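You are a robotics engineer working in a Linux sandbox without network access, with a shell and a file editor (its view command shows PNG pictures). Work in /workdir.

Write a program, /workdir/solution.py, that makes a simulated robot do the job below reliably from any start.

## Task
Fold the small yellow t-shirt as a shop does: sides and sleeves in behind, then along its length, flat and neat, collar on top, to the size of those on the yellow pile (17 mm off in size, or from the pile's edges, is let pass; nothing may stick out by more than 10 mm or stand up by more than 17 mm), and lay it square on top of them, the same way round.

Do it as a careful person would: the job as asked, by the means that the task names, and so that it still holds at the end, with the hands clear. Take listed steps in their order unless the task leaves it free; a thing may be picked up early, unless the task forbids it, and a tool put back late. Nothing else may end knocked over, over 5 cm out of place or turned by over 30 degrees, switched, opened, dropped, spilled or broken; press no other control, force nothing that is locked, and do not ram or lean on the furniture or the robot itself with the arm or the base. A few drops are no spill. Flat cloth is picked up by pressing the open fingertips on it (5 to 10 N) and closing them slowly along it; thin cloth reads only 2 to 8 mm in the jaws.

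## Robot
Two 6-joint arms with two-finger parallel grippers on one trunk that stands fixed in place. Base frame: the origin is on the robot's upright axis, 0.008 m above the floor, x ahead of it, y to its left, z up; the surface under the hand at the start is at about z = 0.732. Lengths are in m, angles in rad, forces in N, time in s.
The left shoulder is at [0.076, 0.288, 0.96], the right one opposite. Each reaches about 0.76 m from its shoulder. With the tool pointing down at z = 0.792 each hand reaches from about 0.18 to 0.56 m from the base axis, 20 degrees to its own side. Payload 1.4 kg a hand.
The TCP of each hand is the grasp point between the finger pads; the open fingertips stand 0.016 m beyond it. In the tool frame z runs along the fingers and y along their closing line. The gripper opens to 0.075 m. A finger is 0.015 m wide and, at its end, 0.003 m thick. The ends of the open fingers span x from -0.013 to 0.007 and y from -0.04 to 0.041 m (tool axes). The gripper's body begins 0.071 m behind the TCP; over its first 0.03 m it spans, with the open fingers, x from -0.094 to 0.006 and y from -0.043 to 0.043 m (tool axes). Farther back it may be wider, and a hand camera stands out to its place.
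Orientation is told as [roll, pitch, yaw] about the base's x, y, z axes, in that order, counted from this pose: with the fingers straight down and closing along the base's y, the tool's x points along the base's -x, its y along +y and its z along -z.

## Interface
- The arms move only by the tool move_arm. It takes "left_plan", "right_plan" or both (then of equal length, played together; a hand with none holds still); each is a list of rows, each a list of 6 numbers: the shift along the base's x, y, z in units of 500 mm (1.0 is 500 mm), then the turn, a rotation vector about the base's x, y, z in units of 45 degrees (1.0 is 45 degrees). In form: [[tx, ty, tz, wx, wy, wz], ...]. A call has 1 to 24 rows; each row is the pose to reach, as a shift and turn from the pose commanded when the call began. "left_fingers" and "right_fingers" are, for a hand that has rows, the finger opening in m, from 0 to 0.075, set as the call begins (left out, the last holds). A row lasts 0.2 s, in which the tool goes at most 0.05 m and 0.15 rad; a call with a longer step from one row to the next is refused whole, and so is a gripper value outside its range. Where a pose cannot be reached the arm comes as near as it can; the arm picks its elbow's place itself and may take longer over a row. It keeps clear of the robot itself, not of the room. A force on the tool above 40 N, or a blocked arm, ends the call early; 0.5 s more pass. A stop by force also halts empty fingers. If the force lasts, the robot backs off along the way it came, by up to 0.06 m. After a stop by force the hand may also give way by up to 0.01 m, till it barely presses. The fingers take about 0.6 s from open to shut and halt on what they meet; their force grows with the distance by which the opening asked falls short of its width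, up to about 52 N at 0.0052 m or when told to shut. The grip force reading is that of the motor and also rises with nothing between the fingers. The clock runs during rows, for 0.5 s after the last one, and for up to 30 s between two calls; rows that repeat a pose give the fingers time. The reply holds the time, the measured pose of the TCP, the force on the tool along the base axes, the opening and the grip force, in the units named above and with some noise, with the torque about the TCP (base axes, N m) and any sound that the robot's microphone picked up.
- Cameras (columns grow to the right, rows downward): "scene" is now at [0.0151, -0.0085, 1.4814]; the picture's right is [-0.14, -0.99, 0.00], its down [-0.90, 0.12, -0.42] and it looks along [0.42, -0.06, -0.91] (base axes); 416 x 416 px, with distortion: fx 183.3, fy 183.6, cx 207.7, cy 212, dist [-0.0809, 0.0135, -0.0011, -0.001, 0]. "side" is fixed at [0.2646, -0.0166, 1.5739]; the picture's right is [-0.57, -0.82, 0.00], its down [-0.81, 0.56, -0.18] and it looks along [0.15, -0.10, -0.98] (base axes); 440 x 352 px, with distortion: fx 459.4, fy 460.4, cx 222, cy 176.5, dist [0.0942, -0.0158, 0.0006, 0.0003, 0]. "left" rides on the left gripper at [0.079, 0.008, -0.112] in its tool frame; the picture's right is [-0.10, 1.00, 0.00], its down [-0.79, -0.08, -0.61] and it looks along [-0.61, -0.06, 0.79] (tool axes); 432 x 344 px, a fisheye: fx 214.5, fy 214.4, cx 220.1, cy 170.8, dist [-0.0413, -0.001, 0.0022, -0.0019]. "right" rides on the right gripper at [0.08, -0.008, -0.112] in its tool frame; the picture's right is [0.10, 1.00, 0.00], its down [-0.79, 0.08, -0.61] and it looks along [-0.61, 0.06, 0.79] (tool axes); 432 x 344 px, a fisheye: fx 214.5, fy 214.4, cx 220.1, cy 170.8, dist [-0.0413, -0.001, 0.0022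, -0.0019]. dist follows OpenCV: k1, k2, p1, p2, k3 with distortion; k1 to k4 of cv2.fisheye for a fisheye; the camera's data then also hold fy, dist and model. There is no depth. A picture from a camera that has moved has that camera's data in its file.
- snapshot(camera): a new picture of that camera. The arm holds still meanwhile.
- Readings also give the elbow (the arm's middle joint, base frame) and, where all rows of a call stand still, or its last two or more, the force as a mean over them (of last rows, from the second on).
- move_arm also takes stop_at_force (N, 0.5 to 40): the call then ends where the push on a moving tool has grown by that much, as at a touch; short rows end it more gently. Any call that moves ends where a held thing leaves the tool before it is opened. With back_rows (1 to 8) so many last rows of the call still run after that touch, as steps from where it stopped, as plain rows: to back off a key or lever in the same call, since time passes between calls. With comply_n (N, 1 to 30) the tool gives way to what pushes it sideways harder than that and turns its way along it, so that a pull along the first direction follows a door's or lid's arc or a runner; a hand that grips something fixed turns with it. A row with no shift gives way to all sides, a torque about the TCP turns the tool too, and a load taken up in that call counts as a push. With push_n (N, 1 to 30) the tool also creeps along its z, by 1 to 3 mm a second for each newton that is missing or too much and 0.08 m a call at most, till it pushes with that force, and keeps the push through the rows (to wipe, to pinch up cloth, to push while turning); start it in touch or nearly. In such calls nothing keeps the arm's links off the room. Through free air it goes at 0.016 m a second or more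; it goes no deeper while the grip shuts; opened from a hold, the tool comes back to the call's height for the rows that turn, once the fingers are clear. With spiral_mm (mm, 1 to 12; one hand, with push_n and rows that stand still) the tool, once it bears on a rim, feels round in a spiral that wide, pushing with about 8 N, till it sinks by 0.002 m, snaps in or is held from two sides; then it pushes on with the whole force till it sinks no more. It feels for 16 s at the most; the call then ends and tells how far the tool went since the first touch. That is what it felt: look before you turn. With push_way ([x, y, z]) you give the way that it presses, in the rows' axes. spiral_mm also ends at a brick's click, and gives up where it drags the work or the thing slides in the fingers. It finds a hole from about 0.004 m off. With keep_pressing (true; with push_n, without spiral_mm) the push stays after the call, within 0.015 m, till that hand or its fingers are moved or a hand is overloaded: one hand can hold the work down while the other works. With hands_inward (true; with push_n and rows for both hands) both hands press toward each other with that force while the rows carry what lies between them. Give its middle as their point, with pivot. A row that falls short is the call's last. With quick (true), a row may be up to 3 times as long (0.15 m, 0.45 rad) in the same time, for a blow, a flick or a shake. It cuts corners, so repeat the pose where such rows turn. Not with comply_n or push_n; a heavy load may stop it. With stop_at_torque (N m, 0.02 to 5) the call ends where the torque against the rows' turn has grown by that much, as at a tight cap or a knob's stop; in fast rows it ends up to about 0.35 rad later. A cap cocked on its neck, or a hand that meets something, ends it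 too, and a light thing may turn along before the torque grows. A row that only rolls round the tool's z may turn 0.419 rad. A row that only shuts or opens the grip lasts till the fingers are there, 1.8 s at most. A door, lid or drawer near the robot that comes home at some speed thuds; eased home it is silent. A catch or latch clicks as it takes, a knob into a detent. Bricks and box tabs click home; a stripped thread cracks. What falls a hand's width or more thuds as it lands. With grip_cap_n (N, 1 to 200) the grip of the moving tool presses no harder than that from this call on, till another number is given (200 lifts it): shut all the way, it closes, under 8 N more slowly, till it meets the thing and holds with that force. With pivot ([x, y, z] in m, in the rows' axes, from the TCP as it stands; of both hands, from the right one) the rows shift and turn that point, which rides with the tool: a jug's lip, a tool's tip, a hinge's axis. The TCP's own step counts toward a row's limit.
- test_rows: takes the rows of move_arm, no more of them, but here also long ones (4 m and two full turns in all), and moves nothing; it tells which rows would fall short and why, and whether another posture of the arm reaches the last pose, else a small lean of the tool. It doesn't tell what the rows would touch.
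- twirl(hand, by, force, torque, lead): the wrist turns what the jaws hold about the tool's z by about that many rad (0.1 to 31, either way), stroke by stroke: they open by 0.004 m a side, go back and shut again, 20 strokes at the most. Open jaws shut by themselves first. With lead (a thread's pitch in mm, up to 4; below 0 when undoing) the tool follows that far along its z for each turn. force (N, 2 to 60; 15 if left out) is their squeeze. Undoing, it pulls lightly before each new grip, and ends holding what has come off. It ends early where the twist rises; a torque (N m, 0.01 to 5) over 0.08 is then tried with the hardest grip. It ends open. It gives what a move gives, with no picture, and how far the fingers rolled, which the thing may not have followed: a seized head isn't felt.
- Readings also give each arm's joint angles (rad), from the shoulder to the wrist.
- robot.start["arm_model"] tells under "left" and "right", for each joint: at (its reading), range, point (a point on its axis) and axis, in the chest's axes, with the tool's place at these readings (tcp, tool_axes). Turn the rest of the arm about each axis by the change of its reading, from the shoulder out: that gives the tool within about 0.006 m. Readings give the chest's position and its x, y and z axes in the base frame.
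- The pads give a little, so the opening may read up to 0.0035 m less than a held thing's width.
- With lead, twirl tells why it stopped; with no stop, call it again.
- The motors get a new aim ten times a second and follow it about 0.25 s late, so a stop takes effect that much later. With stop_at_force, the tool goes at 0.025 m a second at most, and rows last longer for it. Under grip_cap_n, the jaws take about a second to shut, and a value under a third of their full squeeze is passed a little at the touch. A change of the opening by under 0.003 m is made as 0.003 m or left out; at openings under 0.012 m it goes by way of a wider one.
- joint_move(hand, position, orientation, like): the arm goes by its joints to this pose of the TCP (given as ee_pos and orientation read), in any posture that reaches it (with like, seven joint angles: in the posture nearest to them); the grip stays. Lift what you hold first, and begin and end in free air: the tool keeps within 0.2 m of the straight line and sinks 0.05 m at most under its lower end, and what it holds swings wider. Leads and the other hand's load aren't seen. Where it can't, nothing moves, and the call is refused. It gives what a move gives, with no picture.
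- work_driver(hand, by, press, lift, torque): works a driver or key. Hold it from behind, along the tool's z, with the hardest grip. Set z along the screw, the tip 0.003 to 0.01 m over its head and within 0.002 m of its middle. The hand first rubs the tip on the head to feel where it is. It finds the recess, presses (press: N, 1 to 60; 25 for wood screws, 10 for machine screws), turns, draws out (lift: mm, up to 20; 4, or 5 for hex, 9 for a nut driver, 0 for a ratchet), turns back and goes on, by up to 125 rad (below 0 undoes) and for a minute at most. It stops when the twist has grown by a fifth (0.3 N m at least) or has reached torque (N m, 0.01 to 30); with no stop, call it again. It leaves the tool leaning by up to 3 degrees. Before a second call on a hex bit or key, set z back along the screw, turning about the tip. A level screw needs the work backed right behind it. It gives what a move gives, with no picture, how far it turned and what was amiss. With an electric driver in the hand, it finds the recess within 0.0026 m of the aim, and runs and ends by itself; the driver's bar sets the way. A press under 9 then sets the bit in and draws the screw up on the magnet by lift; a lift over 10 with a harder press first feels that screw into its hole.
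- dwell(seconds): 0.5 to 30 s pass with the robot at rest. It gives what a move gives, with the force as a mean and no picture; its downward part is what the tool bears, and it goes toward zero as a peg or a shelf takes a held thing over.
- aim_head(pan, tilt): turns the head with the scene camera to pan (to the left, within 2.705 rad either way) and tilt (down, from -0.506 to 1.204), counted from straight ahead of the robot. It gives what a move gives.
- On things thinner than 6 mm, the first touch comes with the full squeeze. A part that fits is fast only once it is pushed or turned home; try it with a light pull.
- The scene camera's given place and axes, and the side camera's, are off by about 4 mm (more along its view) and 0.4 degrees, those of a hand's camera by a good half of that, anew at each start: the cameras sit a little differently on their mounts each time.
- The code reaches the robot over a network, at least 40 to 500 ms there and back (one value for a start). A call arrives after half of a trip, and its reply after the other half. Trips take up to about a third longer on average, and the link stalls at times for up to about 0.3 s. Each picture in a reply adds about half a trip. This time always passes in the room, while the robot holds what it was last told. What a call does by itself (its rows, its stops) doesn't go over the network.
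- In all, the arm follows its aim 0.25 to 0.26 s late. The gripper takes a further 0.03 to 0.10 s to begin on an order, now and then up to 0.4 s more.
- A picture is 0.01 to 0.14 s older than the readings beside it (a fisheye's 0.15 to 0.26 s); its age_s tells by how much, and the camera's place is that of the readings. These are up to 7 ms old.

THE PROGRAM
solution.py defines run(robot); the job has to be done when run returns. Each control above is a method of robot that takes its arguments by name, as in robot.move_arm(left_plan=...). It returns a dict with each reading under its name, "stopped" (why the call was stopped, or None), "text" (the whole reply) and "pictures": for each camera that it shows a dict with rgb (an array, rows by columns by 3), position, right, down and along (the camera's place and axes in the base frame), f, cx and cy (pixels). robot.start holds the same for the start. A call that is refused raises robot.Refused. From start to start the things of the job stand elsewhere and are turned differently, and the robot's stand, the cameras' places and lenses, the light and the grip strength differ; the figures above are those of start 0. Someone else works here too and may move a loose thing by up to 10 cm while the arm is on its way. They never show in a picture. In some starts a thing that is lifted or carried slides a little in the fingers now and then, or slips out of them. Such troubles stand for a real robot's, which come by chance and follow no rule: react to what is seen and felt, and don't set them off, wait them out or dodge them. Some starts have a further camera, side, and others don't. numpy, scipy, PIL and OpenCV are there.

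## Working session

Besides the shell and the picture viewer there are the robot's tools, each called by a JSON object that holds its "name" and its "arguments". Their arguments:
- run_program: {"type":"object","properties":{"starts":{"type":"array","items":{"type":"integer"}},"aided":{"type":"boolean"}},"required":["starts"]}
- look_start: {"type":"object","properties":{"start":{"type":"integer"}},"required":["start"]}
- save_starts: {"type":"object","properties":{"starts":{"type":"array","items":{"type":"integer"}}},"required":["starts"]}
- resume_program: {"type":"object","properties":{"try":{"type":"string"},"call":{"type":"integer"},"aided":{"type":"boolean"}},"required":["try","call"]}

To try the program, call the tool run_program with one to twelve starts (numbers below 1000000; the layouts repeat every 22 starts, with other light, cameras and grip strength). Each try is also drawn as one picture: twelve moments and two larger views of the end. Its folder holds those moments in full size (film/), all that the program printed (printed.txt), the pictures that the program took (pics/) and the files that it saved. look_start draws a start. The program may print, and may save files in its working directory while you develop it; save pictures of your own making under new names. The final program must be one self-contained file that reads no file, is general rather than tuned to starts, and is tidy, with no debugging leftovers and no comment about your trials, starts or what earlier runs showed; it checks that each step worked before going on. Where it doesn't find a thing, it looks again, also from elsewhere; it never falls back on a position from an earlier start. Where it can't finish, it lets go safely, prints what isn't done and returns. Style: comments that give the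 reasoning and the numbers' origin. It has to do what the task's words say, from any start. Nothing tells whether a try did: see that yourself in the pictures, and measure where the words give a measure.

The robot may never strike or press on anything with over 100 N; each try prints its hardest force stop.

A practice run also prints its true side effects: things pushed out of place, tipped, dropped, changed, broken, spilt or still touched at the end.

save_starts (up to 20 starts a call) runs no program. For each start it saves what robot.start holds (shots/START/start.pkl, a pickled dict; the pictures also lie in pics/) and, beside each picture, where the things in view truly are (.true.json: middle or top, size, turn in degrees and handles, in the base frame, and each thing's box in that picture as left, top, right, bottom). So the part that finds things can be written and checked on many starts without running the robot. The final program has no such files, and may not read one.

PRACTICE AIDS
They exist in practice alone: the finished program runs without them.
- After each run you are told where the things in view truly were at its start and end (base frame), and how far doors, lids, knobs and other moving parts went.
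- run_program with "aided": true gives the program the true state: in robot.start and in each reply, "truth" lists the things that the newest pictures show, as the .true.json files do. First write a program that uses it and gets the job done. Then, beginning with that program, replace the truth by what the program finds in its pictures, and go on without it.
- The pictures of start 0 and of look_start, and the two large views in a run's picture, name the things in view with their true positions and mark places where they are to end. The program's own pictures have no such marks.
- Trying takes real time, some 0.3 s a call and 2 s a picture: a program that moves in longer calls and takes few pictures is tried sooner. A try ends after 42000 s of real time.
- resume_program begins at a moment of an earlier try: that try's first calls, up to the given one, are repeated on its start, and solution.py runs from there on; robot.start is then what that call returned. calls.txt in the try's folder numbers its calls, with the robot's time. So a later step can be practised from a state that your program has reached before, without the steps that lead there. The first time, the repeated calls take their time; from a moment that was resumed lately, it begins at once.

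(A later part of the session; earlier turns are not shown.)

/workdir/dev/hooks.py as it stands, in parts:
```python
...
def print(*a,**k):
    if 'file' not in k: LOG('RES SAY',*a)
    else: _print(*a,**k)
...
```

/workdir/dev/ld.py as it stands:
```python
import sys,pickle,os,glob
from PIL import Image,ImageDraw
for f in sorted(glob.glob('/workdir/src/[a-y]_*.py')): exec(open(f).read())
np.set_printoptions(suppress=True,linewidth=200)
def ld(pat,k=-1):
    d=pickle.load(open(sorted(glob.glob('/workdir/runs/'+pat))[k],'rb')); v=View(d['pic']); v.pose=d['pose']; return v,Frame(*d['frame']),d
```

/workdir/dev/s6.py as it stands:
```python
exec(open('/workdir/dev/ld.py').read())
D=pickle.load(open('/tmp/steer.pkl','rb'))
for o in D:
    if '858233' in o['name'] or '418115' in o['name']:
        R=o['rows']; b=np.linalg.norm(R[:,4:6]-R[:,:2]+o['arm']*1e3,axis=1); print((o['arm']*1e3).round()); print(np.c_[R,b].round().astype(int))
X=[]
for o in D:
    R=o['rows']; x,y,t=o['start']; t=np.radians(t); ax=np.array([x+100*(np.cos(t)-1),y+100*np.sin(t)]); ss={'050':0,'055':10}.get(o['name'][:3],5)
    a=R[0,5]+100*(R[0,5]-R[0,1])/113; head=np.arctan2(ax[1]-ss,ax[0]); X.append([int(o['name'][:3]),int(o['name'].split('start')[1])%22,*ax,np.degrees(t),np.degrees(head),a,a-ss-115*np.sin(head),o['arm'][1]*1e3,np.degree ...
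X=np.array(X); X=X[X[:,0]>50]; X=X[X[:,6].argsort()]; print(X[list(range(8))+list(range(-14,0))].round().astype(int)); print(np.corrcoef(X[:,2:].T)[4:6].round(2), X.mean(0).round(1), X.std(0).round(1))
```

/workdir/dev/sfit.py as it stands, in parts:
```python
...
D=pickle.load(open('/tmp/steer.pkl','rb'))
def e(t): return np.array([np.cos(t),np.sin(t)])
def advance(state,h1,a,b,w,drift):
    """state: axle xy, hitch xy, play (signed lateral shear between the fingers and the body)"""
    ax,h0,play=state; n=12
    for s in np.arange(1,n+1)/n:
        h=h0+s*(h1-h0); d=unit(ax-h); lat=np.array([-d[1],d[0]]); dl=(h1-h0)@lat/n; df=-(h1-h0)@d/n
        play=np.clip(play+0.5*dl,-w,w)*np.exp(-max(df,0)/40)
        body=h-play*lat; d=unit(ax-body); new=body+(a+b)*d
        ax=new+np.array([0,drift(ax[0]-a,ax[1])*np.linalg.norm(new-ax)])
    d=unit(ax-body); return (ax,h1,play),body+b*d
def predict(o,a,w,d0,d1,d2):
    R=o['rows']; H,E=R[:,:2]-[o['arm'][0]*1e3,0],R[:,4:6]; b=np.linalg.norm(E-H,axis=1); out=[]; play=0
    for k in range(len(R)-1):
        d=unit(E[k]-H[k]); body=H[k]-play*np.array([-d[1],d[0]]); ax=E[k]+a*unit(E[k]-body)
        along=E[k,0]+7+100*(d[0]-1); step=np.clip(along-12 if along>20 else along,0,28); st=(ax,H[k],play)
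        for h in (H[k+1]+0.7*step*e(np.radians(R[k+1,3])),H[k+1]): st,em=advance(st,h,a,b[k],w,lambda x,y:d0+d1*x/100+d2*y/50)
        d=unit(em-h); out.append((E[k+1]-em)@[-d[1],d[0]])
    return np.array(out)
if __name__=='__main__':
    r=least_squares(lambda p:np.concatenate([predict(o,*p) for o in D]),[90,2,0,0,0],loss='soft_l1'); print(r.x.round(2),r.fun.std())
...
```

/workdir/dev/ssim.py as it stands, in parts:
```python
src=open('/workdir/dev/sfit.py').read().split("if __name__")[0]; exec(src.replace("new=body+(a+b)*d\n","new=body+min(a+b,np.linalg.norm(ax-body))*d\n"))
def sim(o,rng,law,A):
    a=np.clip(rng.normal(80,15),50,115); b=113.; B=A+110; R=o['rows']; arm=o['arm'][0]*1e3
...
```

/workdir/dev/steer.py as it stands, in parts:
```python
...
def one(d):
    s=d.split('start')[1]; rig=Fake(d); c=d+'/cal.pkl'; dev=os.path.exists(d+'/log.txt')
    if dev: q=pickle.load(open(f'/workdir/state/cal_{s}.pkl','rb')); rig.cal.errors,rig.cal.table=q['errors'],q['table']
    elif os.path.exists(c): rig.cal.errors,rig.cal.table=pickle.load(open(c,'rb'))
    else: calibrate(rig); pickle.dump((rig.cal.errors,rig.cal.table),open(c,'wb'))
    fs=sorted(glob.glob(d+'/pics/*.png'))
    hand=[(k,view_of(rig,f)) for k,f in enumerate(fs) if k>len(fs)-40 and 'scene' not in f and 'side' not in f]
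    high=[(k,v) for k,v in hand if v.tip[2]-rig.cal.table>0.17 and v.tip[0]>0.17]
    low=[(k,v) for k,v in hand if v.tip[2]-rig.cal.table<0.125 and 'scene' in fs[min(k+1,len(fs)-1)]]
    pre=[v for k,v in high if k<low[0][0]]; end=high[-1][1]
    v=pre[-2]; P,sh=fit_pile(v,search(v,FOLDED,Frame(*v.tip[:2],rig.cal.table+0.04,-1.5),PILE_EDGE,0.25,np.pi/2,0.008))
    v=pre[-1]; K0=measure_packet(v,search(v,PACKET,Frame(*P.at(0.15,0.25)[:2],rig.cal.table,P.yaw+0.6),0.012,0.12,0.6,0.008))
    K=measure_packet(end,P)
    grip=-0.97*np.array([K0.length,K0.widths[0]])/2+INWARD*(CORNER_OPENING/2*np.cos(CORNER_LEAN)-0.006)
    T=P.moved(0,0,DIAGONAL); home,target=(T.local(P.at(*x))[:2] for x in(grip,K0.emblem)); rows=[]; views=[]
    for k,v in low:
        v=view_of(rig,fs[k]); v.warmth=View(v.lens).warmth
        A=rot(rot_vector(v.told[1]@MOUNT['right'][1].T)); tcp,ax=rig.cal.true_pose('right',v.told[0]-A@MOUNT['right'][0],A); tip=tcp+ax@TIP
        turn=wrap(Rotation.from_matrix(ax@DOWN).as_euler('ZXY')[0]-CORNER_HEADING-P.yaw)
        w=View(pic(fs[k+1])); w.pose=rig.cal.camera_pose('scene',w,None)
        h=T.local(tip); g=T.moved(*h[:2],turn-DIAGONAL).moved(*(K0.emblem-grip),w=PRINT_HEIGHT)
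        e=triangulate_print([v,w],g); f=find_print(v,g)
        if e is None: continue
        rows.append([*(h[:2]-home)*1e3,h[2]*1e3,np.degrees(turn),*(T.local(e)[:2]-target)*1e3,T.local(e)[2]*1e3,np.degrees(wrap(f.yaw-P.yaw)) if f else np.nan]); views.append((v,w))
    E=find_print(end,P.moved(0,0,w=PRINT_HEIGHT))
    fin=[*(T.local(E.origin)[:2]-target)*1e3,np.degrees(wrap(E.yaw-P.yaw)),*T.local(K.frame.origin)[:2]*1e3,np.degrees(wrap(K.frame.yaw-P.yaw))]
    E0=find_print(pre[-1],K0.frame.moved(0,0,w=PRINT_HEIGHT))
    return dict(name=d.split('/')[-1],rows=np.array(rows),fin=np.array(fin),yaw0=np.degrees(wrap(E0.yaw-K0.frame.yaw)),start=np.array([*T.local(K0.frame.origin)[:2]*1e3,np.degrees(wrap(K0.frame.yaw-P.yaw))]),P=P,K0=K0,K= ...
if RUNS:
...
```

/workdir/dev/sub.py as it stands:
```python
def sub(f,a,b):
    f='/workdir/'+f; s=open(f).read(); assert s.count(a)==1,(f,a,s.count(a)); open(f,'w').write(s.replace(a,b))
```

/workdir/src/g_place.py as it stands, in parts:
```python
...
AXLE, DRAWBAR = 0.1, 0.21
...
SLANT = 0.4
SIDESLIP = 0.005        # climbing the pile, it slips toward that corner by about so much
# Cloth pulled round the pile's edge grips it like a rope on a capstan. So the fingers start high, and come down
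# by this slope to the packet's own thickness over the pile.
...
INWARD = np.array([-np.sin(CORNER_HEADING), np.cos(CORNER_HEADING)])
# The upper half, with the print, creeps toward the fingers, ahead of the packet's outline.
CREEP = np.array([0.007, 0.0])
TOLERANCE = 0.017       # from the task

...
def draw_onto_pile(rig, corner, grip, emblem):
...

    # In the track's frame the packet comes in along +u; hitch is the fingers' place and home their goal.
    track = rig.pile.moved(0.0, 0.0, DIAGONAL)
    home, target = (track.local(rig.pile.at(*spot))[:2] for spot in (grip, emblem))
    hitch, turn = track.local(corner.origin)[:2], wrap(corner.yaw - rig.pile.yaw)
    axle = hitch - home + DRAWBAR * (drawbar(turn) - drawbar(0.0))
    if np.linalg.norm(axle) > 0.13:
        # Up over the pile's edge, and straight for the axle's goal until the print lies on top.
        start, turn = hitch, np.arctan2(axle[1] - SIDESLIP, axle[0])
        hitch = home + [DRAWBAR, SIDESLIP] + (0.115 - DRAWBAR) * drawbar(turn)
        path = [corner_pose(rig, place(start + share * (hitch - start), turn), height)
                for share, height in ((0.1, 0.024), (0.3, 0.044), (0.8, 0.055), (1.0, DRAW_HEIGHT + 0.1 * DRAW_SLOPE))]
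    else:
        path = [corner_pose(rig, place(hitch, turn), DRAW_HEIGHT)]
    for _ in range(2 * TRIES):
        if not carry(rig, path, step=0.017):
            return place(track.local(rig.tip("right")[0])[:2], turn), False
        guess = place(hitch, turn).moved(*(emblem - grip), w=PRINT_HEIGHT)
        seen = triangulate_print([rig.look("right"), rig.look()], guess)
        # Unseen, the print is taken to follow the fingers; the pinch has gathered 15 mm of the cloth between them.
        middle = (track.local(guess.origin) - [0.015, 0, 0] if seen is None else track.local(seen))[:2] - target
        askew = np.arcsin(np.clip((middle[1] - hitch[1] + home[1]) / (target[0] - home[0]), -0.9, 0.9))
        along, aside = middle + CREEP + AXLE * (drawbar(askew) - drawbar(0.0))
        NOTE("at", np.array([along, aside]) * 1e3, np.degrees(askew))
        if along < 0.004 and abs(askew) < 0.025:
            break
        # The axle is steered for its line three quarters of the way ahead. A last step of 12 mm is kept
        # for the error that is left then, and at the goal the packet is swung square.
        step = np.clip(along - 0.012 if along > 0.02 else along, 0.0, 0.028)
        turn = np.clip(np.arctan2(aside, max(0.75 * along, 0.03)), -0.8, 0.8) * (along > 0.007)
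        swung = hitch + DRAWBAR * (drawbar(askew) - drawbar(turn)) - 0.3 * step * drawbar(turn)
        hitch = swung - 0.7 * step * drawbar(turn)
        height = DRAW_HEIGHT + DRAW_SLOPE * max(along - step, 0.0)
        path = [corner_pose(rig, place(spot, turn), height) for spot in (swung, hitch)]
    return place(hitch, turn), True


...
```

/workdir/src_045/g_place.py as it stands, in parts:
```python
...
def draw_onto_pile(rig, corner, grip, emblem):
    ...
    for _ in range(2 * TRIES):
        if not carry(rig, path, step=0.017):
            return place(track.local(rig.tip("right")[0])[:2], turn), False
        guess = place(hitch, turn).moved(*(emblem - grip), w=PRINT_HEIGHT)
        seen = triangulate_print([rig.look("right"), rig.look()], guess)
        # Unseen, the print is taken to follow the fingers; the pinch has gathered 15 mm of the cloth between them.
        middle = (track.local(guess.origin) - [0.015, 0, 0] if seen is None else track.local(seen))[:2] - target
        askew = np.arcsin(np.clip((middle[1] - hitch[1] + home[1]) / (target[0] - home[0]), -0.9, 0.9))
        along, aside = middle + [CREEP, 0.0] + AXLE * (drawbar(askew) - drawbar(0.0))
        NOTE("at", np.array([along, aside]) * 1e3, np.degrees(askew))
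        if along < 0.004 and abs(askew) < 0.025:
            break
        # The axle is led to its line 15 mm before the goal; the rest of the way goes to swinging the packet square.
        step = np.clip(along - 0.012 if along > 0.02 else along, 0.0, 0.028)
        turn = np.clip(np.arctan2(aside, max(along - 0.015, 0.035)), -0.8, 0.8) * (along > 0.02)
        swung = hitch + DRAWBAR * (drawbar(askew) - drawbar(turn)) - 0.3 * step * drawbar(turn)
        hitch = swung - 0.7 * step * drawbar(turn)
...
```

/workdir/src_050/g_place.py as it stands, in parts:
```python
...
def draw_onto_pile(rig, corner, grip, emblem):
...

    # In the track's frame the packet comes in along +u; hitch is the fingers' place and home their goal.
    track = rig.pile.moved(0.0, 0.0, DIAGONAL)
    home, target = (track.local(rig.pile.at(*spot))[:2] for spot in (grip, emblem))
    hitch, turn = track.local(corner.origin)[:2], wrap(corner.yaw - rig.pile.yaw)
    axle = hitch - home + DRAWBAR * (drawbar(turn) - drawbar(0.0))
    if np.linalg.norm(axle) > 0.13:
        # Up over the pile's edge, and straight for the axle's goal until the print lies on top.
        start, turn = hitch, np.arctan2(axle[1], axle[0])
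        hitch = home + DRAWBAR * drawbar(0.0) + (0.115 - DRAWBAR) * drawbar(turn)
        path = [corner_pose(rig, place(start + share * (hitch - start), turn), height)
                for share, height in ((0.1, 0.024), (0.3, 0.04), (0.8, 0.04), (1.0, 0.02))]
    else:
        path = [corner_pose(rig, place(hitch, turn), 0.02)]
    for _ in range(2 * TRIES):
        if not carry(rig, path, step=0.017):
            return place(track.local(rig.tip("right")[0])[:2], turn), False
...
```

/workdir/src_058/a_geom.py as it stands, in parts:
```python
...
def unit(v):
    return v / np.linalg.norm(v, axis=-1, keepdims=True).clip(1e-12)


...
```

```bash
cd /workdir && sed -i 's/,P=P,K0=K0,K=K,views=views,end=end,grip=grip/,P=P,size=(K0.length,*K0.widths),grip=grip/' dev/steer.py && python3 dev/steer.py 059 058 057 055 050 >/dev/null; python3 dev/s6.py
```

```text
[110.  -8.]
[[                 125                  -31                   52                   22                   99                   -8                   25 -9223372036854775808                   86]
 [                  95                  -28                   45                   10                   74                   -7                   33                 -151                   89]
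 [                  70                  -37                   37                   12                   47                  -16                   28                   72                   87]
 [                  38                  -20                   30                    6                   16                  -11                   27                   68                   88]
 [                  27                   13                   24                   -3                    4                    3                   26                   54                   89]
 [                  19                   31                   20                   -9                   -6                   12                   26                   53                   89]
 [                  16                   -2                   22                    0                   -9                    1                   28                   52                   84]
 [                  16                    7                   21                    0                  -10                    1                   27                   65                   85]
 [                  15                   -1                   22                    0                  -10                    1                   27                   55                   85]
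 [                  15                    5                   20                    0                  -10                    1                   27                   63                   85]]
[114.   0.]
[[ 118  -25   50   22  105   18   14 -150  110]
 [ 125  -86   45   38   93  -15   31 -136  109]
 [ 111 -110   34   42   78  -33   26 -146  111]
 [  87 -125   28   44   58  -52   24 -171  113]
 [  41 -104   25   33   26  -54   24  169  111]
 [  -3   31   21   -8  -12   -2   24  -13  111]
 [ -11  -15   23    0  -18  -14   24   -1  107]
 [  -9    0   22    0  -19  -11   26   -3  105]
 [ -10   -8   22    0  -18  -13   24   -3  106]]
[[ 58  11 278 130  28  24   7 -45  -4   5]
 [ 57   3 279 129  28  24   7 -44  -5   9]
 [ 58  21 280 125  25  23  10 -41  -6  -8]
 [ 59   5 286 124  27  23  12 -37  -8  16]
 [ 59   3 279 123  26  23  12 -38  -7  10]
 [ 55  21 283 124  25  22  13 -40  -5  -8]
 [ 57   0 284 119  22  22  14 -34  -7 -27]
 [ 57   5 278 127  27  24  15 -36   0  16]
 [ 59   2 288 119  26  22  43  -5 -17  -9]
 [ 58  17 291 124  26  22  44  -5  -9   2]
 [ 55  16 284 128  26  23  44 -10  -5  -6]
 [ 55   4 285 123  28  22  45  -8  -9   3]
 [ 55  15 287 113  22  20  47  -2  -4 -36]
 [ 55  19 280 126  24  23  49  -5 -13 -33]
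 [ 55   6 296 100  20  17  51   7   4  21]
 [ 55  17 300 122  25  21  53   2  -8   2]
 [ 57   6 291 111  24  20  55  11  -1  21]
 [ 59  13 283 121  25  22  56   7   0 -38]
 [ 55  13 284 125  25  22  56   3   0 -38]
 [ 59   1 274 110  19  21  68  22  -5 -11]
 [ 57   1 277 119  25  22  71  22  -5 -11]
 [ 55   1 277 123  28  22  75  21 -11 -11]]
[[ 0.08 -0.36 -0.23 -0.39  1.    0.98  0.03 -0.25]
 [ 0.19 -0.5  -0.3  -0.5   0.98  1.    0.06 -0.23]] [ 57.3  10.1 284.4 121.1  25.   22.   34.3 -15.   -5.1  -1.8] [ 1.5  6.5  6.4  6.5  2.2  1.4 16.6 17.2  4.8 19.1]/workdir/dev/s6.py:5: RuntimeWarning: invalid value encountered in cast
  R=o['rows']; b=np.linalg.norm(R[:,4:6]-R[:,:2]+o['arm']*1e3,axis=1); print((o['arm']*1e3).round()); print(np.c_[R,b].round().astype(int))
```

```bash
cd /workdir && cat > dev/s7.py <<'EOF'
src=open('/workdir/dev/sfit.py').read().split("if __name__")[0]; exec(src.replace("new=body+(a+b)*d\n","new=body+min(a+b,np.linalg.norm(ax-body))*d\n"))
r=least_squares(lambda p:np.concatenate([predict(o,*p)[1:] for o in D]),[80,2,0,0,0],loss='soft_l1'); print(r.x.round(2),r.fun.std()); G=r.x
for o in D:
    o['a']=least_squares(lambda p:np.append(predict(o,p[0],*G[1:])[1:],(p[0]-G[0])/20),[80]).x[0]; R=o['rows']; o['b']=np.median(np.linalg.norm(R[:,4:6]-R[:,:2]+[o['arm'][0]*1e3,0],axis=1))
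AB=np.array([(o['a'],o['b']) for o in D]); print('a,b',AB.mean(0).round(),AB.std(0).round(),np.corrcoef(AB.T)[0,1].round(2),'a/b',(AB[:,0]/AB[:,1]).mean().round(2),(AB[:,0]/AB[:,1]).std().round(2))
def sim(o,rng,A,true_b,c,kk,back,last=12,shift=0):
    a=o['a']+rng.normal(0,8); R=o['rows']; arm=o['arm'][0]*1e3
    h=R[0,:2]-[arm,shift]; E=R[0,4:6]-[0,shift]; b=np.linalg.norm(E-h); st=(E+a*unit(E-h),h,0.); swings=0; turn=lt=0
    for k in range(12):
        m=E+rng.normal(0,0.7,2); askew=np.arcsin(np.clip((m[1]-h[1])/arm,-.9,.9)); B=A+110
        if true_b: askew=np.arctan2(*(m-h)[::-1]); B=A+np.linalg.norm(m-h)
        along,aside=m+[5,0]+A*(e(askew)-e(0))
        if along<4 and abs(askew)<0.035: break
        step=np.clip(along-last if along>last+8 else along,0,28); lt=turn or lt; turn=np.clip(np.arctan2(aside,max(c,kk*along)),-.8,.8)*(along>7)
        if abs(askew)>back and abs(turn-askew)>back and along>7: step=0; turn=np.clip(turn,min(0,askew),max(0,askew))if turn*askew<0 else turn
        swings+=abs(turn-askew)
        sw=h+B*(e(askew)-e(turn))-0.3*step*e(turn); h=sw-0.7*step*e(turn); nz=rng.normal(0,0.25 if along>85 else 0.1)
        for x in (sw,h): st,E=advance(st,x,a,b,G[1],lambda x,y:G[2]+G[3]*x/100+G[4]*y/50+nz)
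    return E[0]+5,E[1],k,swings,abs(lt)
for args in [(100,0,30,.75,9),(88,0,30,.75,9),(100,0,30,.75,.25),(78,1,30,.75,9),(78,1,30,.75,.25),(85,1,30,.75,.25),(78,1,30,.6,.25),(78,1,35,.6,9),(78,1,30,.75,9,12,8),(78,1,30,.75,.25,12,8),(78,1,30,.75,9,16,8)]:
    rng=np.random.default_rng(0); X=np.array([sim(o,rng,*args) for o in D[:35] for _ in range(12)])
    print(args,'along %.1f±%.1f  aside %.1f±%.1f  p98 %.1f steps %.1f swings %.2f last %.2f'%(X[:,0].mean(),X[:,0].std(),X[:,1].mean(),X[:,1].std(),np.percentile(abs(X[:,1]-X[:,1].mean()),98),*X[:,2:].mean(0)))
EOF
python3 dev/s7.py
```

```text
[80.44  2.54  0.12 -0.26  0.01] 1.7787569802415193
a,b [82. 94.] [13.  6.] -0.21 a/b 0.88 0.16
(100, 0, 30, 0.75, 9) along -0.4±2.2  aside 2.7±4.1  p98 13.1 steps 5.7 swings 0.75 last 0.16
(88, 0, 30, 0.75, 9) along -0.2±1.1  aside 3.6±4.1  p98 10.6 steps 5.5 swings 0.64 last 0.14
(100, 0, 30, 0.75, 0.25) along -0.2±1.4  aside 3.2±3.2  p98 8.1 steps 6.1 swings 0.80 last 0.17
(78, 1, 30, 0.75, 9) along -0.5±0.8  aside 3.8±4.6  p98 13.5 steps 5.5 swings 0.63 last 0.15
(78, 1, 30, 0.75, 0.25) along -0.4±0.7  aside 3.8±4.4  p98 13.3 steps 5.7 swings 0.64 last 0.16
(85, 1, 30, 0.75, 0.25) along -0.5±0.9  aside 3.2±4.2  p98 11.5 steps 6.0 swings 0.71 last 0.17
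(78, 1, 30, 0.6, 0.25) along -0.4±0.7  aside 3.6±3.7  p98 9.7 steps 6.0 swings 0.82 last 0.15
(78, 1, 35, 0.6, 9) along -0.5±1.0  aside 3.8±4.4  p98 13.8 steps 5.6 swings 0.77 last 0.14
(78, 1, 30, 0.75, 9, 12, 8) along -0.5±0.8  aside 3.7±4.3  p98 12.5 steps 5.3 swings 0.59 last 0.14
(78, 1, 30, 0.75, 0.25, 12, 8) along -0.4±0.8  aside 3.6±3.9  p98 11.3 steps 5.5 swings 0.63 last 0.15
(78, 1, 30, 0.75, 9, 16, 8) along -0.4±0.8  aside 3.5±4.5  p98 12.1 steps 5.0 swings 0.57 last 0.15
```

```bash
cd /workdir && python3 - <<'EOF'
s=open('dev/s7.py').read()
s=s.replace("if abs(askew)>back and abs(turn-askew)>back and along>7: step=0; turn=np.clip(turn,min(0,askew),max(0,askew))if turn*askew<0 else turn","if abs(turn-askew)>back: step=0; turn=askew+back*np.sign(turn-askew)")
s=s.replace(s[s.index("for args in"):s.index("    rng=np.random.default_rng(0)")],"for args in [(100,0,30,.75,9),(100,0,30,.75,.3),(100,0,30,.75,.25),(100,0,30,.75,.2),(100,0,30,.75,.25,12,5),(100,0,36,.75,.25,12,5),(100,0,36,.65,.25,12,5),(100,0,30,.65,.25,12,5),(94,0,30,.7,.25,12,5),(100,0,40,.6,.25,12,5),(100,0,30,.75,.25,12,10)]:\n")
open('dev/s8.py','w').write(s)
EOF
python3 dev/s8.py
```

```text
[80.44  2.54  0.12 -0.26  0.01] 1.7787569802415193
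a,b [82. 94.] [13.  6.] -0.21 a/b 0.88 0.16
(100, 0, 30, 0.75, 9) along -0.4±2.2  aside 2.7±4.1  p98 13.1 steps 5.7 swings 0.75 last 0.16
(100, 0, 30, 0.75, 0.3) along 0.0±1.6  aside 3.6±4.1  p98 12.8 steps 6.1 swings 0.79 last 0.14
(100, 0, 30, 0.75, 0.25) along 0.3±2.3  aside 3.6±5.6  p98 20.2 steps 6.4 swings 0.82 last 0.14
(100, 0, 30, 0.75, 0.2) along 1.5±6.2  aside 3.4±7.9  p98 32.7 steps 6.8 swings 0.82 last 0.14
(100, 0, 30, 0.75, 0.25, 12, 5) along 0.4±2.9  aside 2.9±6.3  p98 16.8 steps 6.3 swings 0.79 last 0.13
(100, 0, 36, 0.75, 0.25, 12, 5) along 0.2±2.5  aside 3.3±4.9  p98 13.9 steps 6.0 swings 0.69 last 0.12
(100, 0, 36, 0.65, 0.25, 12, 5) along 0.5±4.0  aside 3.5±5.8  p98 18.1 steps 6.3 swings 0.81 last 0.12
(100, 0, 30, 0.65, 0.25, 12, 5) along 1.0±5.2  aside 2.8±7.9  p98 29.2 steps 6.5 swings 0.91 last 0.14
(94, 0, 30, 0.7, 0.25, 12, 5) along 0.1±1.2  aside 3.4±4.0  p98 11.2 steps 6.0 swings 0.74 last 0.13
(100, 0, 40, 0.6, 0.25, 12, 5) along 0.6±5.0  aside 3.0±4.4  p98 12.1 steps 6.4 swings 0.84 last 0.11
(100, 0, 30, 0.75, 0.25, 12, 10) along 0.5±3.1  aside 2.8±6.3  p98 26.1 steps 6.1 swings 0.75 last 0.13
```

```bash
cd /workdir && python3 - <<'EOF'
s=open('dev/s7.py').read()
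s=s.replace("if abs(askew)>back and abs(turn-askew)>back and along>7: step=0; turn=np.clip(turn,min(0,askew),max(0,askew))if turn*askew<0 else turn","eased=np.clip(turn,*sorted((0,askew)))\n        if abs(askew-eased)>back and along>7: step,turn=0,eased").replace('range(12)])','range(24)])')
s=s.replace(s[s.index("for args in"):s.index("    rng=np.random.default_rng(0)")],"for args in [(100,0,30,.75,9),(100,0,30,.75,.25),(100,0,30,.75,.2),(100,0,30,.75,.15),(100,0,30,.75,.2,12,5),(100,0,36,.75,.2,12,5),(100,0,36,.65,.2,12,5),(100,0,30,.65,.2,12,5),(100,0,40,.6,.2,12,5),(100,0,30,.75,.2,12,10)]:\n")
open('dev/s8.py','w').write(s)
EOF
python3 dev/s8.py | tail -10
```

```text
(100, 0, 30, 0.75, 9) along -0.4±2.3  aside 2.8±4.0  p98 11.6 steps 5.6 swings 0.75 last 0.16
(100, 0, 30, 0.75, 0.25) along -0.2±1.3  aside 3.2±3.3  p98 8.7 steps 5.9 swings 0.79 last 0.17
(100, 0, 30, 0.75, 0.2) along -0.2±1.3  aside 3.3±3.0  p98 7.9 steps 6.1 swings 0.80 last 0.16
(100, 0, 30, 0.75, 0.15) along -0.2±1.1  aside 3.2±3.1  p98 8.1 steps 6.6 swings 0.82 last 0.16
(100, 0, 30, 0.75, 0.2, 12, 5) along -0.2±1.0  aside 3.2±3.2  p98 7.9 steps 6.0 swings 0.76 last 0.17
(100, 0, 36, 0.75, 0.2, 12, 5) along -0.2±0.9  aside 3.2±3.2  p98 8.6 steps 5.9 swings 0.70 last 0.14
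(100, 0, 36, 0.65, 0.2, 12, 5) along -0.2±1.2  aside 3.3±2.9  p98 6.9 steps 6.2 swings 0.84 last 0.14
(100, 0, 30, 0.65, 0.2, 12, 5) along -0.2±1.2  aside 3.1±3.0  p98 7.5 steps 6.3 swings 0.91 last 0.17
(100, 0, 40, 0.6, 0.2, 12, 5) along -0.2±0.9  aside 3.4±3.0  p98 6.9 steps 6.3 swings 0.81 last 0.12
(100, 0, 30, 0.75, 0.2, 12, 10) along -0.2±1.2  aside 3.0±3.2  p98 8.4 steps 5.9 swings 0.73 last 0.16
```

```bash
cd /workdir && ls runs/059_start858233/pics | grep png | tail -n +25 | sed 's/.png//;s/_scene/s/;s/_right/R/;s/_left/L/' | tr '\n' ' '; python3 - <<'EOF'
exec(open('dev/sub.py').read())
f='src/g_place.py'
sub(f,'''SIDESLIP = 0.005        # climbing the pile, it slips toward that corner by about so much
''','')
sub(f,'np.arctan2(axle[1] - SIDESLIP, axle[0])','np.arctan2(axle[1], axle[0])')
sub(f,'home + [DRAWBAR, SIDESLIP] +','home + [DRAWBAR, 0.0] +')
sub(f,'''# The upper half, with the print, creeps toward the fingers, ahead of the packet's outline.
CREEP = np.array([0.007, 0.0])
''','''CREEP = 0.005           # the upper half, with the print, creeps toward the fingers, ahead of the packet's outline
''')
sub(f,'middle + CREEP + AXLE','middle + [CREEP, 0.0] + AXLE')
sub(f,'''        # The axle is steered for its line three quarters of the way ahead. A last step of 12 mm is kept
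''','''        # The axle is steered for its line two thirds of the way ahead. A last step of 12 mm is kept
''')
sub(f,'''max(0.75 * along, 0.03)), -0.8, 0.8) * (along > 0.007)
''','''max(along * 2 / 3, 0.038)), -0.8, 0.8) * (along > 0.007)
        # At a slant the axle's place is unsure, so a wide swing back is followed by a look before the next step.
        straighter = np.clip(turn, *sorted((0.0, askew)))
        if abs(askew - straighter) > 0.2:
            step, turn = 0.0, straighter
''')
EOF
dev/final.sh; rm -rf src_060; cp -r src src_060; diff solution_058.py solution.py | grep '^>'
```

```text
053s 055s 057R 061s 065s 073s 075s 081s 083s 090s 091s 093s 098s 100s 102s 109s 110s 113s 120s 122s 130s 132s 139s 141s 149s 153s 161s 164s 171s 173s 175R 179R 182s 184s 190R 191s 193R 194s 196R 197s 199R 200s 202R 203s 205R 206s 208R 209s 211R 212s 214R 215s 241R  1507 10264 77642 solution.py
> CREEP = 0.005           # the upper half, with the print, creeps toward the fingers, ahead of the packet's outline
>         start, turn = hitch, np.arctan2(axle[1], axle[0])
>         hitch = home + [DRAWBAR, 0.0] + (0.115 - DRAWBAR) * drawbar(turn)
>         along, aside = middle + [CREEP, 0.0] + AXLE * (drawbar(askew) - drawbar(0.0))
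>         # The axle is steered for its line two thirds of the way ahead. A last step of 12 mm is kept
>         turn = np.clip(np.arctan2(aside, max(along * 2 / 3, 0.038)), -0.8, 0.8) * (along > 0.007)
>         # At a slant the axle's place is unsure, so a wide swing back is followed by a look before the next step.
>         straighter = np.clip(turn, *sorted((0.0, askew)))
>         if abs(askew - straighter) > 0.2:
>             step, turn = 0.0, straighter
```

```bash
cd /workdir && sed -i 's/abs(askew) < 0.025:/abs(askew) < 0.03:/' src/g_place.py && dev/final.sh && rm -rf src_060 && cp -r src src_060 && python3 - <<'EOF'
from PIL import Image
import numpy as np
d='/workdir/runs/059_start858233/pics/'
ims=[np.array(Image.open(d+f'{k}_scene.png').convert('RGB').crop((130,140,290,280)).resize((240,210))) for k in (113,120,122,130,132,141)]
Image.fromarray(np.hstack(ims)).save('/tmp/a.png')
EOF
```

```text
 1507 10264 77641 solution.py
```

View /tmp/a.png

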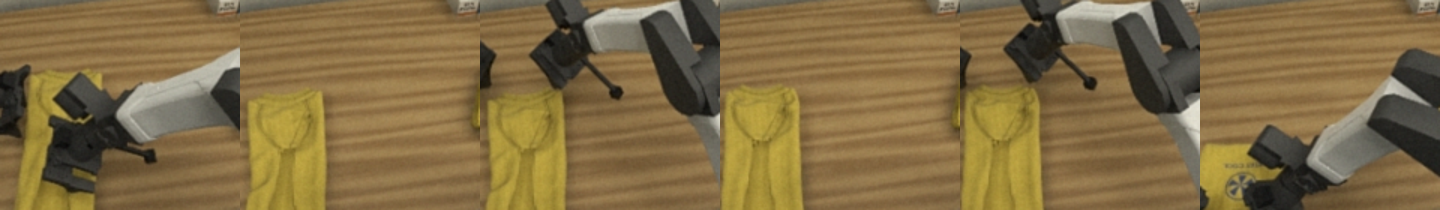

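{"name": "run_program", "arguments": {"starts": [22001,88013,154006,220010,308005,396020,484000,572017,660015,748004,836013,924001]}}

```text
start 22001: the program ran to its end; ended at 334 s after 207 calls; force stops 0; side effects: none; picture: runs/060_start22001/film.png
truly, at the start (base frame, m): small yellow t-shirt middle [0.501, 0.154, 0.747], its own corners (two of the hem, then the upper outer ends) [[0.296, -0.044, 0.747], [0.248, 0.285, 0.747], [0.578, 0.42, 0.748], [0.651, -0.079, 0.748]], the middle of its top edge [0.702, 0.183, 0.747], 100% lying open; folded yellow t-shirt middle [0.5, -0.231, 0.776], turned -101.0 degrees; folded yellow t-shirt middle [0.508, -0.226, 0.755], turned -104.0 degrees
truly, at the end (base frame, m): small yellow t-shirt middle [0.491, -0.22, 0.799], its own corners (two of the hem, then the upper outer ends) [[0.577, -0.213, 0.793], [0.568, -0.246, 0.792], [0.498, -0.213, 0.791], [0.527, -0.267, 0.802]], the middle of its top edge [0.596, -0.243, 0.788], 27% lying open
The shirt measures 174 x 217 mm, those of the pile 181 x 218 mm; its edges are within 10 mm of theirs.
Done.

start 88013: the program ran to its end; ended at 316 s after 202 calls; force stops 0; side effects: none; picture: runs/060_start88013/film.png
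truly, at the start (base frame, m): small yellow t-shirt middle [0.483, -0.062, 0.74], its own corners (two of the hem, then the upper outer ends) [[0.211, -0.15, 0.739], [0.313, 0.167, 0.74], [0.669, 0.144, 0.74], [0.515, -0.337, 0.74]], the middle of its top edge [0.676, -0.124, 0.739], 100% lying open; folded yellow t-shirt middle [0.396, -0.555, 0.769], turned -128.0 degrees; folded yellow t-shirt middle [0.405, -0.553, 0.748], turned -131.0 degrees
truly, at the end (base frame, m): small yellow t-shirt middle [0.388, -0.549, 0.792], its own corners (two of the hem, then the upper outer ends) [[0.473, -0.591, 0.785], [0.409, -0.652, 0.784], [0.422, -0.527, 0.788], [0.401, -0.603, 0.793]], the middle of its top edge [0.477, -0.609, 0.788], 27% lying open; folded yellow t-shirt middle [0.396, -0.555, 0.769], turned -128.0 degrees; folded yellow t-shirt middle [0.405, -0.553, 0.748], turned -131.0 degrees
The shirt measures 181 x 216 mm, those of the pile 181 x 218 mm; its edges are within 9 mm of theirs.
Done.

start 154006: the program ran to its end; ended at 371 s after 223 calls; force stops 0; side effects: none; picture: runs/060_start154006/film.png
truly, at the start (base frame, m): small yellow t-shirt middle [0.57, 0.146, 0.741], its own corners (two of the hem, then the upper outer ends) [[0.367, -0.055, 0.74], [0.315, 0.274, 0.741], [0.643, 0.413, 0.741], [0.722, -0.085, 0.741]], the middle of its top edge [0.77, 0.178, 0.74], 100% lying open
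truly, at the end (base frame, m): small yellow t-shirt middle [0.551, -0.318, 0.792], its own corners (two of the hem, then the upper outer ends) [[0.633, -0.267, 0.788], [0.639, -0.349, 0.785], [0.546, -0.33, 0.786], [0.603, -0.337, 0.798]], the middle of its top edge [0.655, -0.27, 0.784], 28% lying open
The shirt measures 183 x 220 mm, those of the pile 181 x 218 mm; its edges are within 14 mm of theirs.
Done.

start 220010: the program ran to its end; ended at 383 s after 219 calls; force stops 0; side effects: none; picture: runs/060_start220010/film.png
truly, at the start (base frame, m): small yellow t-shirt middle [0.538, 0.174, 0.744], its own corners (two of the hem, then the upper outer ends) [[0.399, -0.075, 0.743], [0.258, 0.227, 0.744], [0.535, 0.451, 0.745], [0.749, -0.006, 0.744]], the middle of its top edge [0.722, 0.26, 0.743], 100% lying open; folded yellow t-shirt middle [0.432, -0.294, 0.773], turned -81.0 degrees; folded yellow t-shirt middle [0.441, -0.29, 0.752], turned -83.0 degrees
truly, at the end (base frame, m): small yellow t-shirt middle [0.428, -0.295, 0.796], its own corners (two of the hem, then the upper outer ends) [[0.492, -0.234, 0.789], [0.511, -0.328, 0.789], [0.426, -0.294, 0.791], [0.498, -0.32, 0.805]], the middle of its top edge [0.537, -0.277, 0.785], 27% lying open
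The shirt measures 182 x 214 mm, those of the pile 181 x 218 mm; its edges are within 7 mm of theirs.
Done.

start 308005: the program ran to its end; ended at 320 s after 206 calls; force stops 0; side effects: none; picture: runs/060_start308005/film.png
truly, at the start (base frame, m): small yellow t-shirt middle [0.449, -0.039, 0.736], its own corners (two of the hem, then the upper outer ends) [[0.208, -0.193, 0.736], [0.226, 0.139, 0.736], [0.576, 0.207, 0.737], [0.55, -0.297, 0.737]], the middle of its top edge [0.651, -0.05, 0.735], 100% lying open; folded yellow t-shirt middle [0.436, -0.503, 0.765], turned -74.0 degrees; folded yellow t-shirt middle [0.446, -0.493, 0.744], turned -77.0 degrees
truly, at the end (base frame, m): small yellow t-shirt middle [0.423, -0.509, 0.787], its own corners (two of the hem, then the upper outer ends) [[0.503, -0.475, 0.781], [0.508, -0.538, 0.78], [0.421, -0.519, 0.78], [0.47, -0.528, 0.793]], the middle of its top edge [0.528, -0.476, 0.778], 28% lying open; folded yellow t-shirt middle [0.436, -0.504, 0.765], turned -74.0 degrees; folded yellow t-shirt middle [0.446, -0.493, 0.744], turned -77.0 degrees
The shirt measures 187 x 217 mm, those of the pile 181 x 218 mm; its edges are within 10 mm of theirs.
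Done.

start 396020: the program ran to its end; ended at 400 s after 199 calls; force stops 0; side effects: none; picture: runs/060_start396020/film.png
truly, at the start (base frame, m): small yellow t-shirt middle [0.461, 0.221, 0.746], its own corners (two of the hem, then the upper outer ends) [[0.242, 0.037, 0.745], [0.217, 0.369, 0.746], [0.555, 0.482, 0.746], [0.594, -0.022, 0.746]], the middle of its top edge [0.662, 0.237, 0.745], 100% lying open; folded yellow t-shirt middle [0.497, -0.31, 0.775], turned -80.0 degrees; folded yellow t-shirt middle [0.506, -0.305, 0.753], turned -83.0 degrees
truly, at the end (base frame, m): small yellow t-shirt middle [0.487, -0.311, 0.797], its own corners (two of the hem, then the upper outer ends) [[0.58, -0.285, 0.792], [0.578, -0.336, 0.79], [0.514, -0.26, 0.795], [0.531, -0.342, 0.804]], the middle of its top edge [0.592, -0.293, 0.794], 26% lying open
The shirt measures 180 x 218 mm, those of the pile 181 x 218 mm; its edges are within 2 mm of theirs.
Done.

start 484000: the program ran to its end; ended at 372 s after 204 calls; force stops 0; side effects: none; picture: runs/060_start484000/film.png
truly, at the start (base frame, m): small yellow t-shirt middle [0.489, -0.038, 0.749], its own corners (two of the hem, then the upper outer ends) [[0.285, -0.237, 0.748], [0.235, 0.092, 0.749], [0.564, 0.229, 0.749], [0.641, -0.27, 0.749]], the middle of its top edge [0.689, -0.007, 0.748], 100% lying open; folded yellow t-shirt middle [0.349, -0.512, 0.778], turned -117.0 degrees; folded yellow t-shirt middle [0.358, -0.51, 0.756], turned -119.0 degrees
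truly, at the end (base frame, m): small yellow t-shirt middle [0.345, -0.511, 0.8], its own corners (two of the hem, then the upper outer ends) [[0.428, -0.527, 0.794], [0.401, -0.577, 0.793], [0.349, -0.5, 0.793], [0.364, -0.567, 0.802]], the middle of its top edge [0.443, -0.565, 0.79], 27% lying open; folded yellow t-shirt middle [0.349, -0.512, 0.778], turned -117.0 degrees; folded yellow t-shirt middle [0.358, -0.51, 0.756], turned -119.0 degrees
The shirt measures 180 x 215 mm, those of the pile 181 x 218 mm; its edges are within 6 mm of theirs.
Done.

start 572017: the program ran to its end; ended at 336 s after 213 calls; force stops 0; side effects: none; picture: runs/060_start572017/film.png
truly, at the start (base frame, m): small yellow t-shirt middle [0.464, 0.092, 0.734], its own corners (two of the hem, then the upper outer ends) [[0.219, -0.055, 0.734], [0.247, 0.277, 0.734], [0.6, 0.333, 0.735], [0.557, -0.17, 0.735]], the middle of its top edge [0.666, 0.074, 0.734], 100% lying open; folded yellow t-shirt middle [0.488, -0.368, 0.763], turned -89.0 degrees; folded yellow t-shirt middle [0.498, -0.367, 0.742], turned -91.0 degrees
truly, at the end (base frame, m): small yellow t-shirt middle [0.476, -0.367, 0.786], its own corners (two of the hem, then the upper outer ends) [[0.556, -0.333, 0.78], [0.551, -0.402, 0.782], [0.483, -0.351, 0.78], [0.533, -0.403, 0.793]], the middle of its top edge [0.591, -0.37, 0.775], 27% lying open
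The shirt measures 181 x 218 mm, those of the pile 181 x 218 mm; its edges are within 5 mm of theirs.
Done.

start 660015: the program ran to its end; ended at 340 s after 206 calls; force stops 0; side effects: none; picture: runs/060_start660015/film.png
truly, at the start (base frame, m): small yellow t-shirt middle [0.507, -0.111, 0.739], its own corners (two of the hem, then the upper outer ends) [[0.248, -0.232, 0.739], [0.31, 0.096, 0.739], [0.667, 0.115, 0.74], [0.572, -0.381, 0.74]], the middle of its top edge [0.706, -0.149, 0.738], 100% lying open; folded yellow t-shirt middle [0.356, -0.585, 0.768], turned -126.0 degrees; folded yellow t-shirt middle [0.365, -0.582, 0.747], turned -129.0 degrees
truly, at the end (base frame, m): small yellow t-shirt middle [0.344, -0.581, 0.79], its own corners (two of the hem, then the upper outer ends) [[0.418, -0.619, 0.784], [0.391, -0.658, 0.785], [0.382, -0.571, 0.787], [0.372, -0.631, 0.79]], the middle of its top edge [0.438, -0.645, 0.78], 29% lying open; folded yellow t-shirt middle [0.356, -0.585, 0.768], turned -126.0 degrees; folded yellow t-shirt middle [0.365, -0.582, 0.747], turned -129.0 degrees
The shirt measures 191 x 218 mm, those of the pile 181 x 218 mm; its edges are within 12 mm of theirs.
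Done.

start 748004: the program ran to its end; ended at 338 s after 186 calls; force stops 0; side effects: none; picture: runs/060_start748004/film.png
truly, at the start (base frame, m): small yellow t-shirt middle [0.431, -0.02, 0.738], its own corners (two of the hem, then the upper outer ends) [[0.196, -0.182, 0.738], [0.203, 0.151, 0.738], [0.55, 0.229, 0.738], [0.54, -0.275, 0.739]], the middle of its top edge [0.634, -0.025, 0.738], 100% lying open; folded yellow t-shirt middle [0.369, -0.49, 0.767], turned -87.0 degrees; folded yellow t-shirt middle [0.381, -0.483, 0.746], turned -90.0 degrees
truly, at the end (base frame, m): small yellow t-shirt middle [0.359, -0.495, 0.79], its own corners (two of the hem, then the upper outer ends) [[0.427, -0.449, 0.784], [0.423, -0.543, 0.785], [0.361, -0.477, 0.782], [0.418, -0.531, 0.798]], the middle of its top edge [0.479, -0.494, 0.779], 28% lying open; folded yellow t-shirt middle [0.369, -0.491, 0.767], turned -87.0 degrees; folded yellow t-shirt middle [0.381, -0.483, 0.746], turned -90.0 degrees
The shirt measures 184 x 224 mm, those of the pile 181 x 218 mm; its edges are within 9 mm of theirs.
Done.

start 836013: the program ran to its end; ended at 307 s after 202 calls; force stops 0; side effects: none; picture: runs/060_start836013/film.png
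truly, at the start (base frame, m): small yellow t-shirt middle [0.483, -0.062, 0.733], its own corners (two of the hem, then the upper outer ends) [[0.211, -0.15, 0.733], [0.313, 0.167, 0.733], [0.669, 0.144, 0.734], [0.515, -0.337, 0.734]], the middle of its top edge [0.676, -0.124, 0.733], 100% lying open; folded yellow t-shirt middle [0.396, -0.555, 0.762], turned -128.0 degrees; folded yellow t-shirt middle [0.405, -0.553, 0.741], turned -131.0 degrees
truly, at the end (base frame, m): small yellow t-shirt middle [0.388, -0.547, 0.784], its own corners (two of the hem, then the upper outer ends) [[0.471, -0.614, 0.781], [0.401, -0.655, 0.777], [0.367, -0.532, 0.785], [0.401, -0.601, 0.789]], the middle of its top edge [0.477, -0.605, 0.786], 29% lying open; folded yellow t-shirt middle [0.396, -0.555, 0.762], turned -128.0 degrees; folded yellow t-shirt middle [0.405, -0.553, 0.741], turned -131.0 degrees
The shirt measures 191 x 212 mm, those of the pile 181 x 218 mm; its edges are within 11 mm of theirs.
Done.

start 924001: the program ran to its end; ended at 290 s after 166 calls; force stops 0; side effects: none; picture: runs/060_start924001/film.png
truly, at the start (base frame, m): small yellow t-shirt middle [0.501, 0.154, 0.748], its own corners (two of the hem, then the upper outer ends) [[0.296, -0.044, 0.747], [0.248, 0.285, 0.748], [0.578, 0.42, 0.748], [0.651, -0.079, 0.748]], the middle of its top edge [0.702, 0.183, 0.747], 100% lying open; folded yellow t-shirt middle [0.5, -0.231, 0.777], turned -101.0 degrees; folded yellow t-shirt middle [0.508, -0.226, 0.755], turned -104.0 degrees
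truly, at the end (base frame, m): small yellow t-shirt middle [0.71, -0.008, 0.758], its own corners (two of the hem, then the upper outer ends) [[0.789, 0.007, 0.758], [0.78, -0.041, 0.75], [0.712, -0.007, 0.75], [0.765, -0.051, 0.763]], the middle of its top edge [0.825, 0.002, 0.747], 27% lying open
Not done: laying the shirt square on the pile (the folded shirt is out of reach).
```

```bash
cd /workdir && cp solution.py solution_060.py && ls runs/060_start924001/pics | grep png | tail -n 14 | sed 's/.png//;s/_scene/s/;s/_right/R/;s/_left/L/' | tr '\n' ' '; tail -32 runs/060_start924001/calls.txt | awk '{printf "%s:%s ", $1, substr($4,1,4)}'
```

```text
113s 120s 123s 130s 132s 140s 144s 152s 155s 163s 167s 175s 179s 186s 135:move 136:move 137:move 138:move 139:move 140:move 141:snap 142:test 143:move 144:move 145:snap 146:move 147:move 148:move 149:move 150:move 151:move 152:snap 153:test 154:move 155:move 156:snap 157:move 158:move 159:move 160:move 161:move 162:move 163:snap 164:move 165:move 166:move 
```

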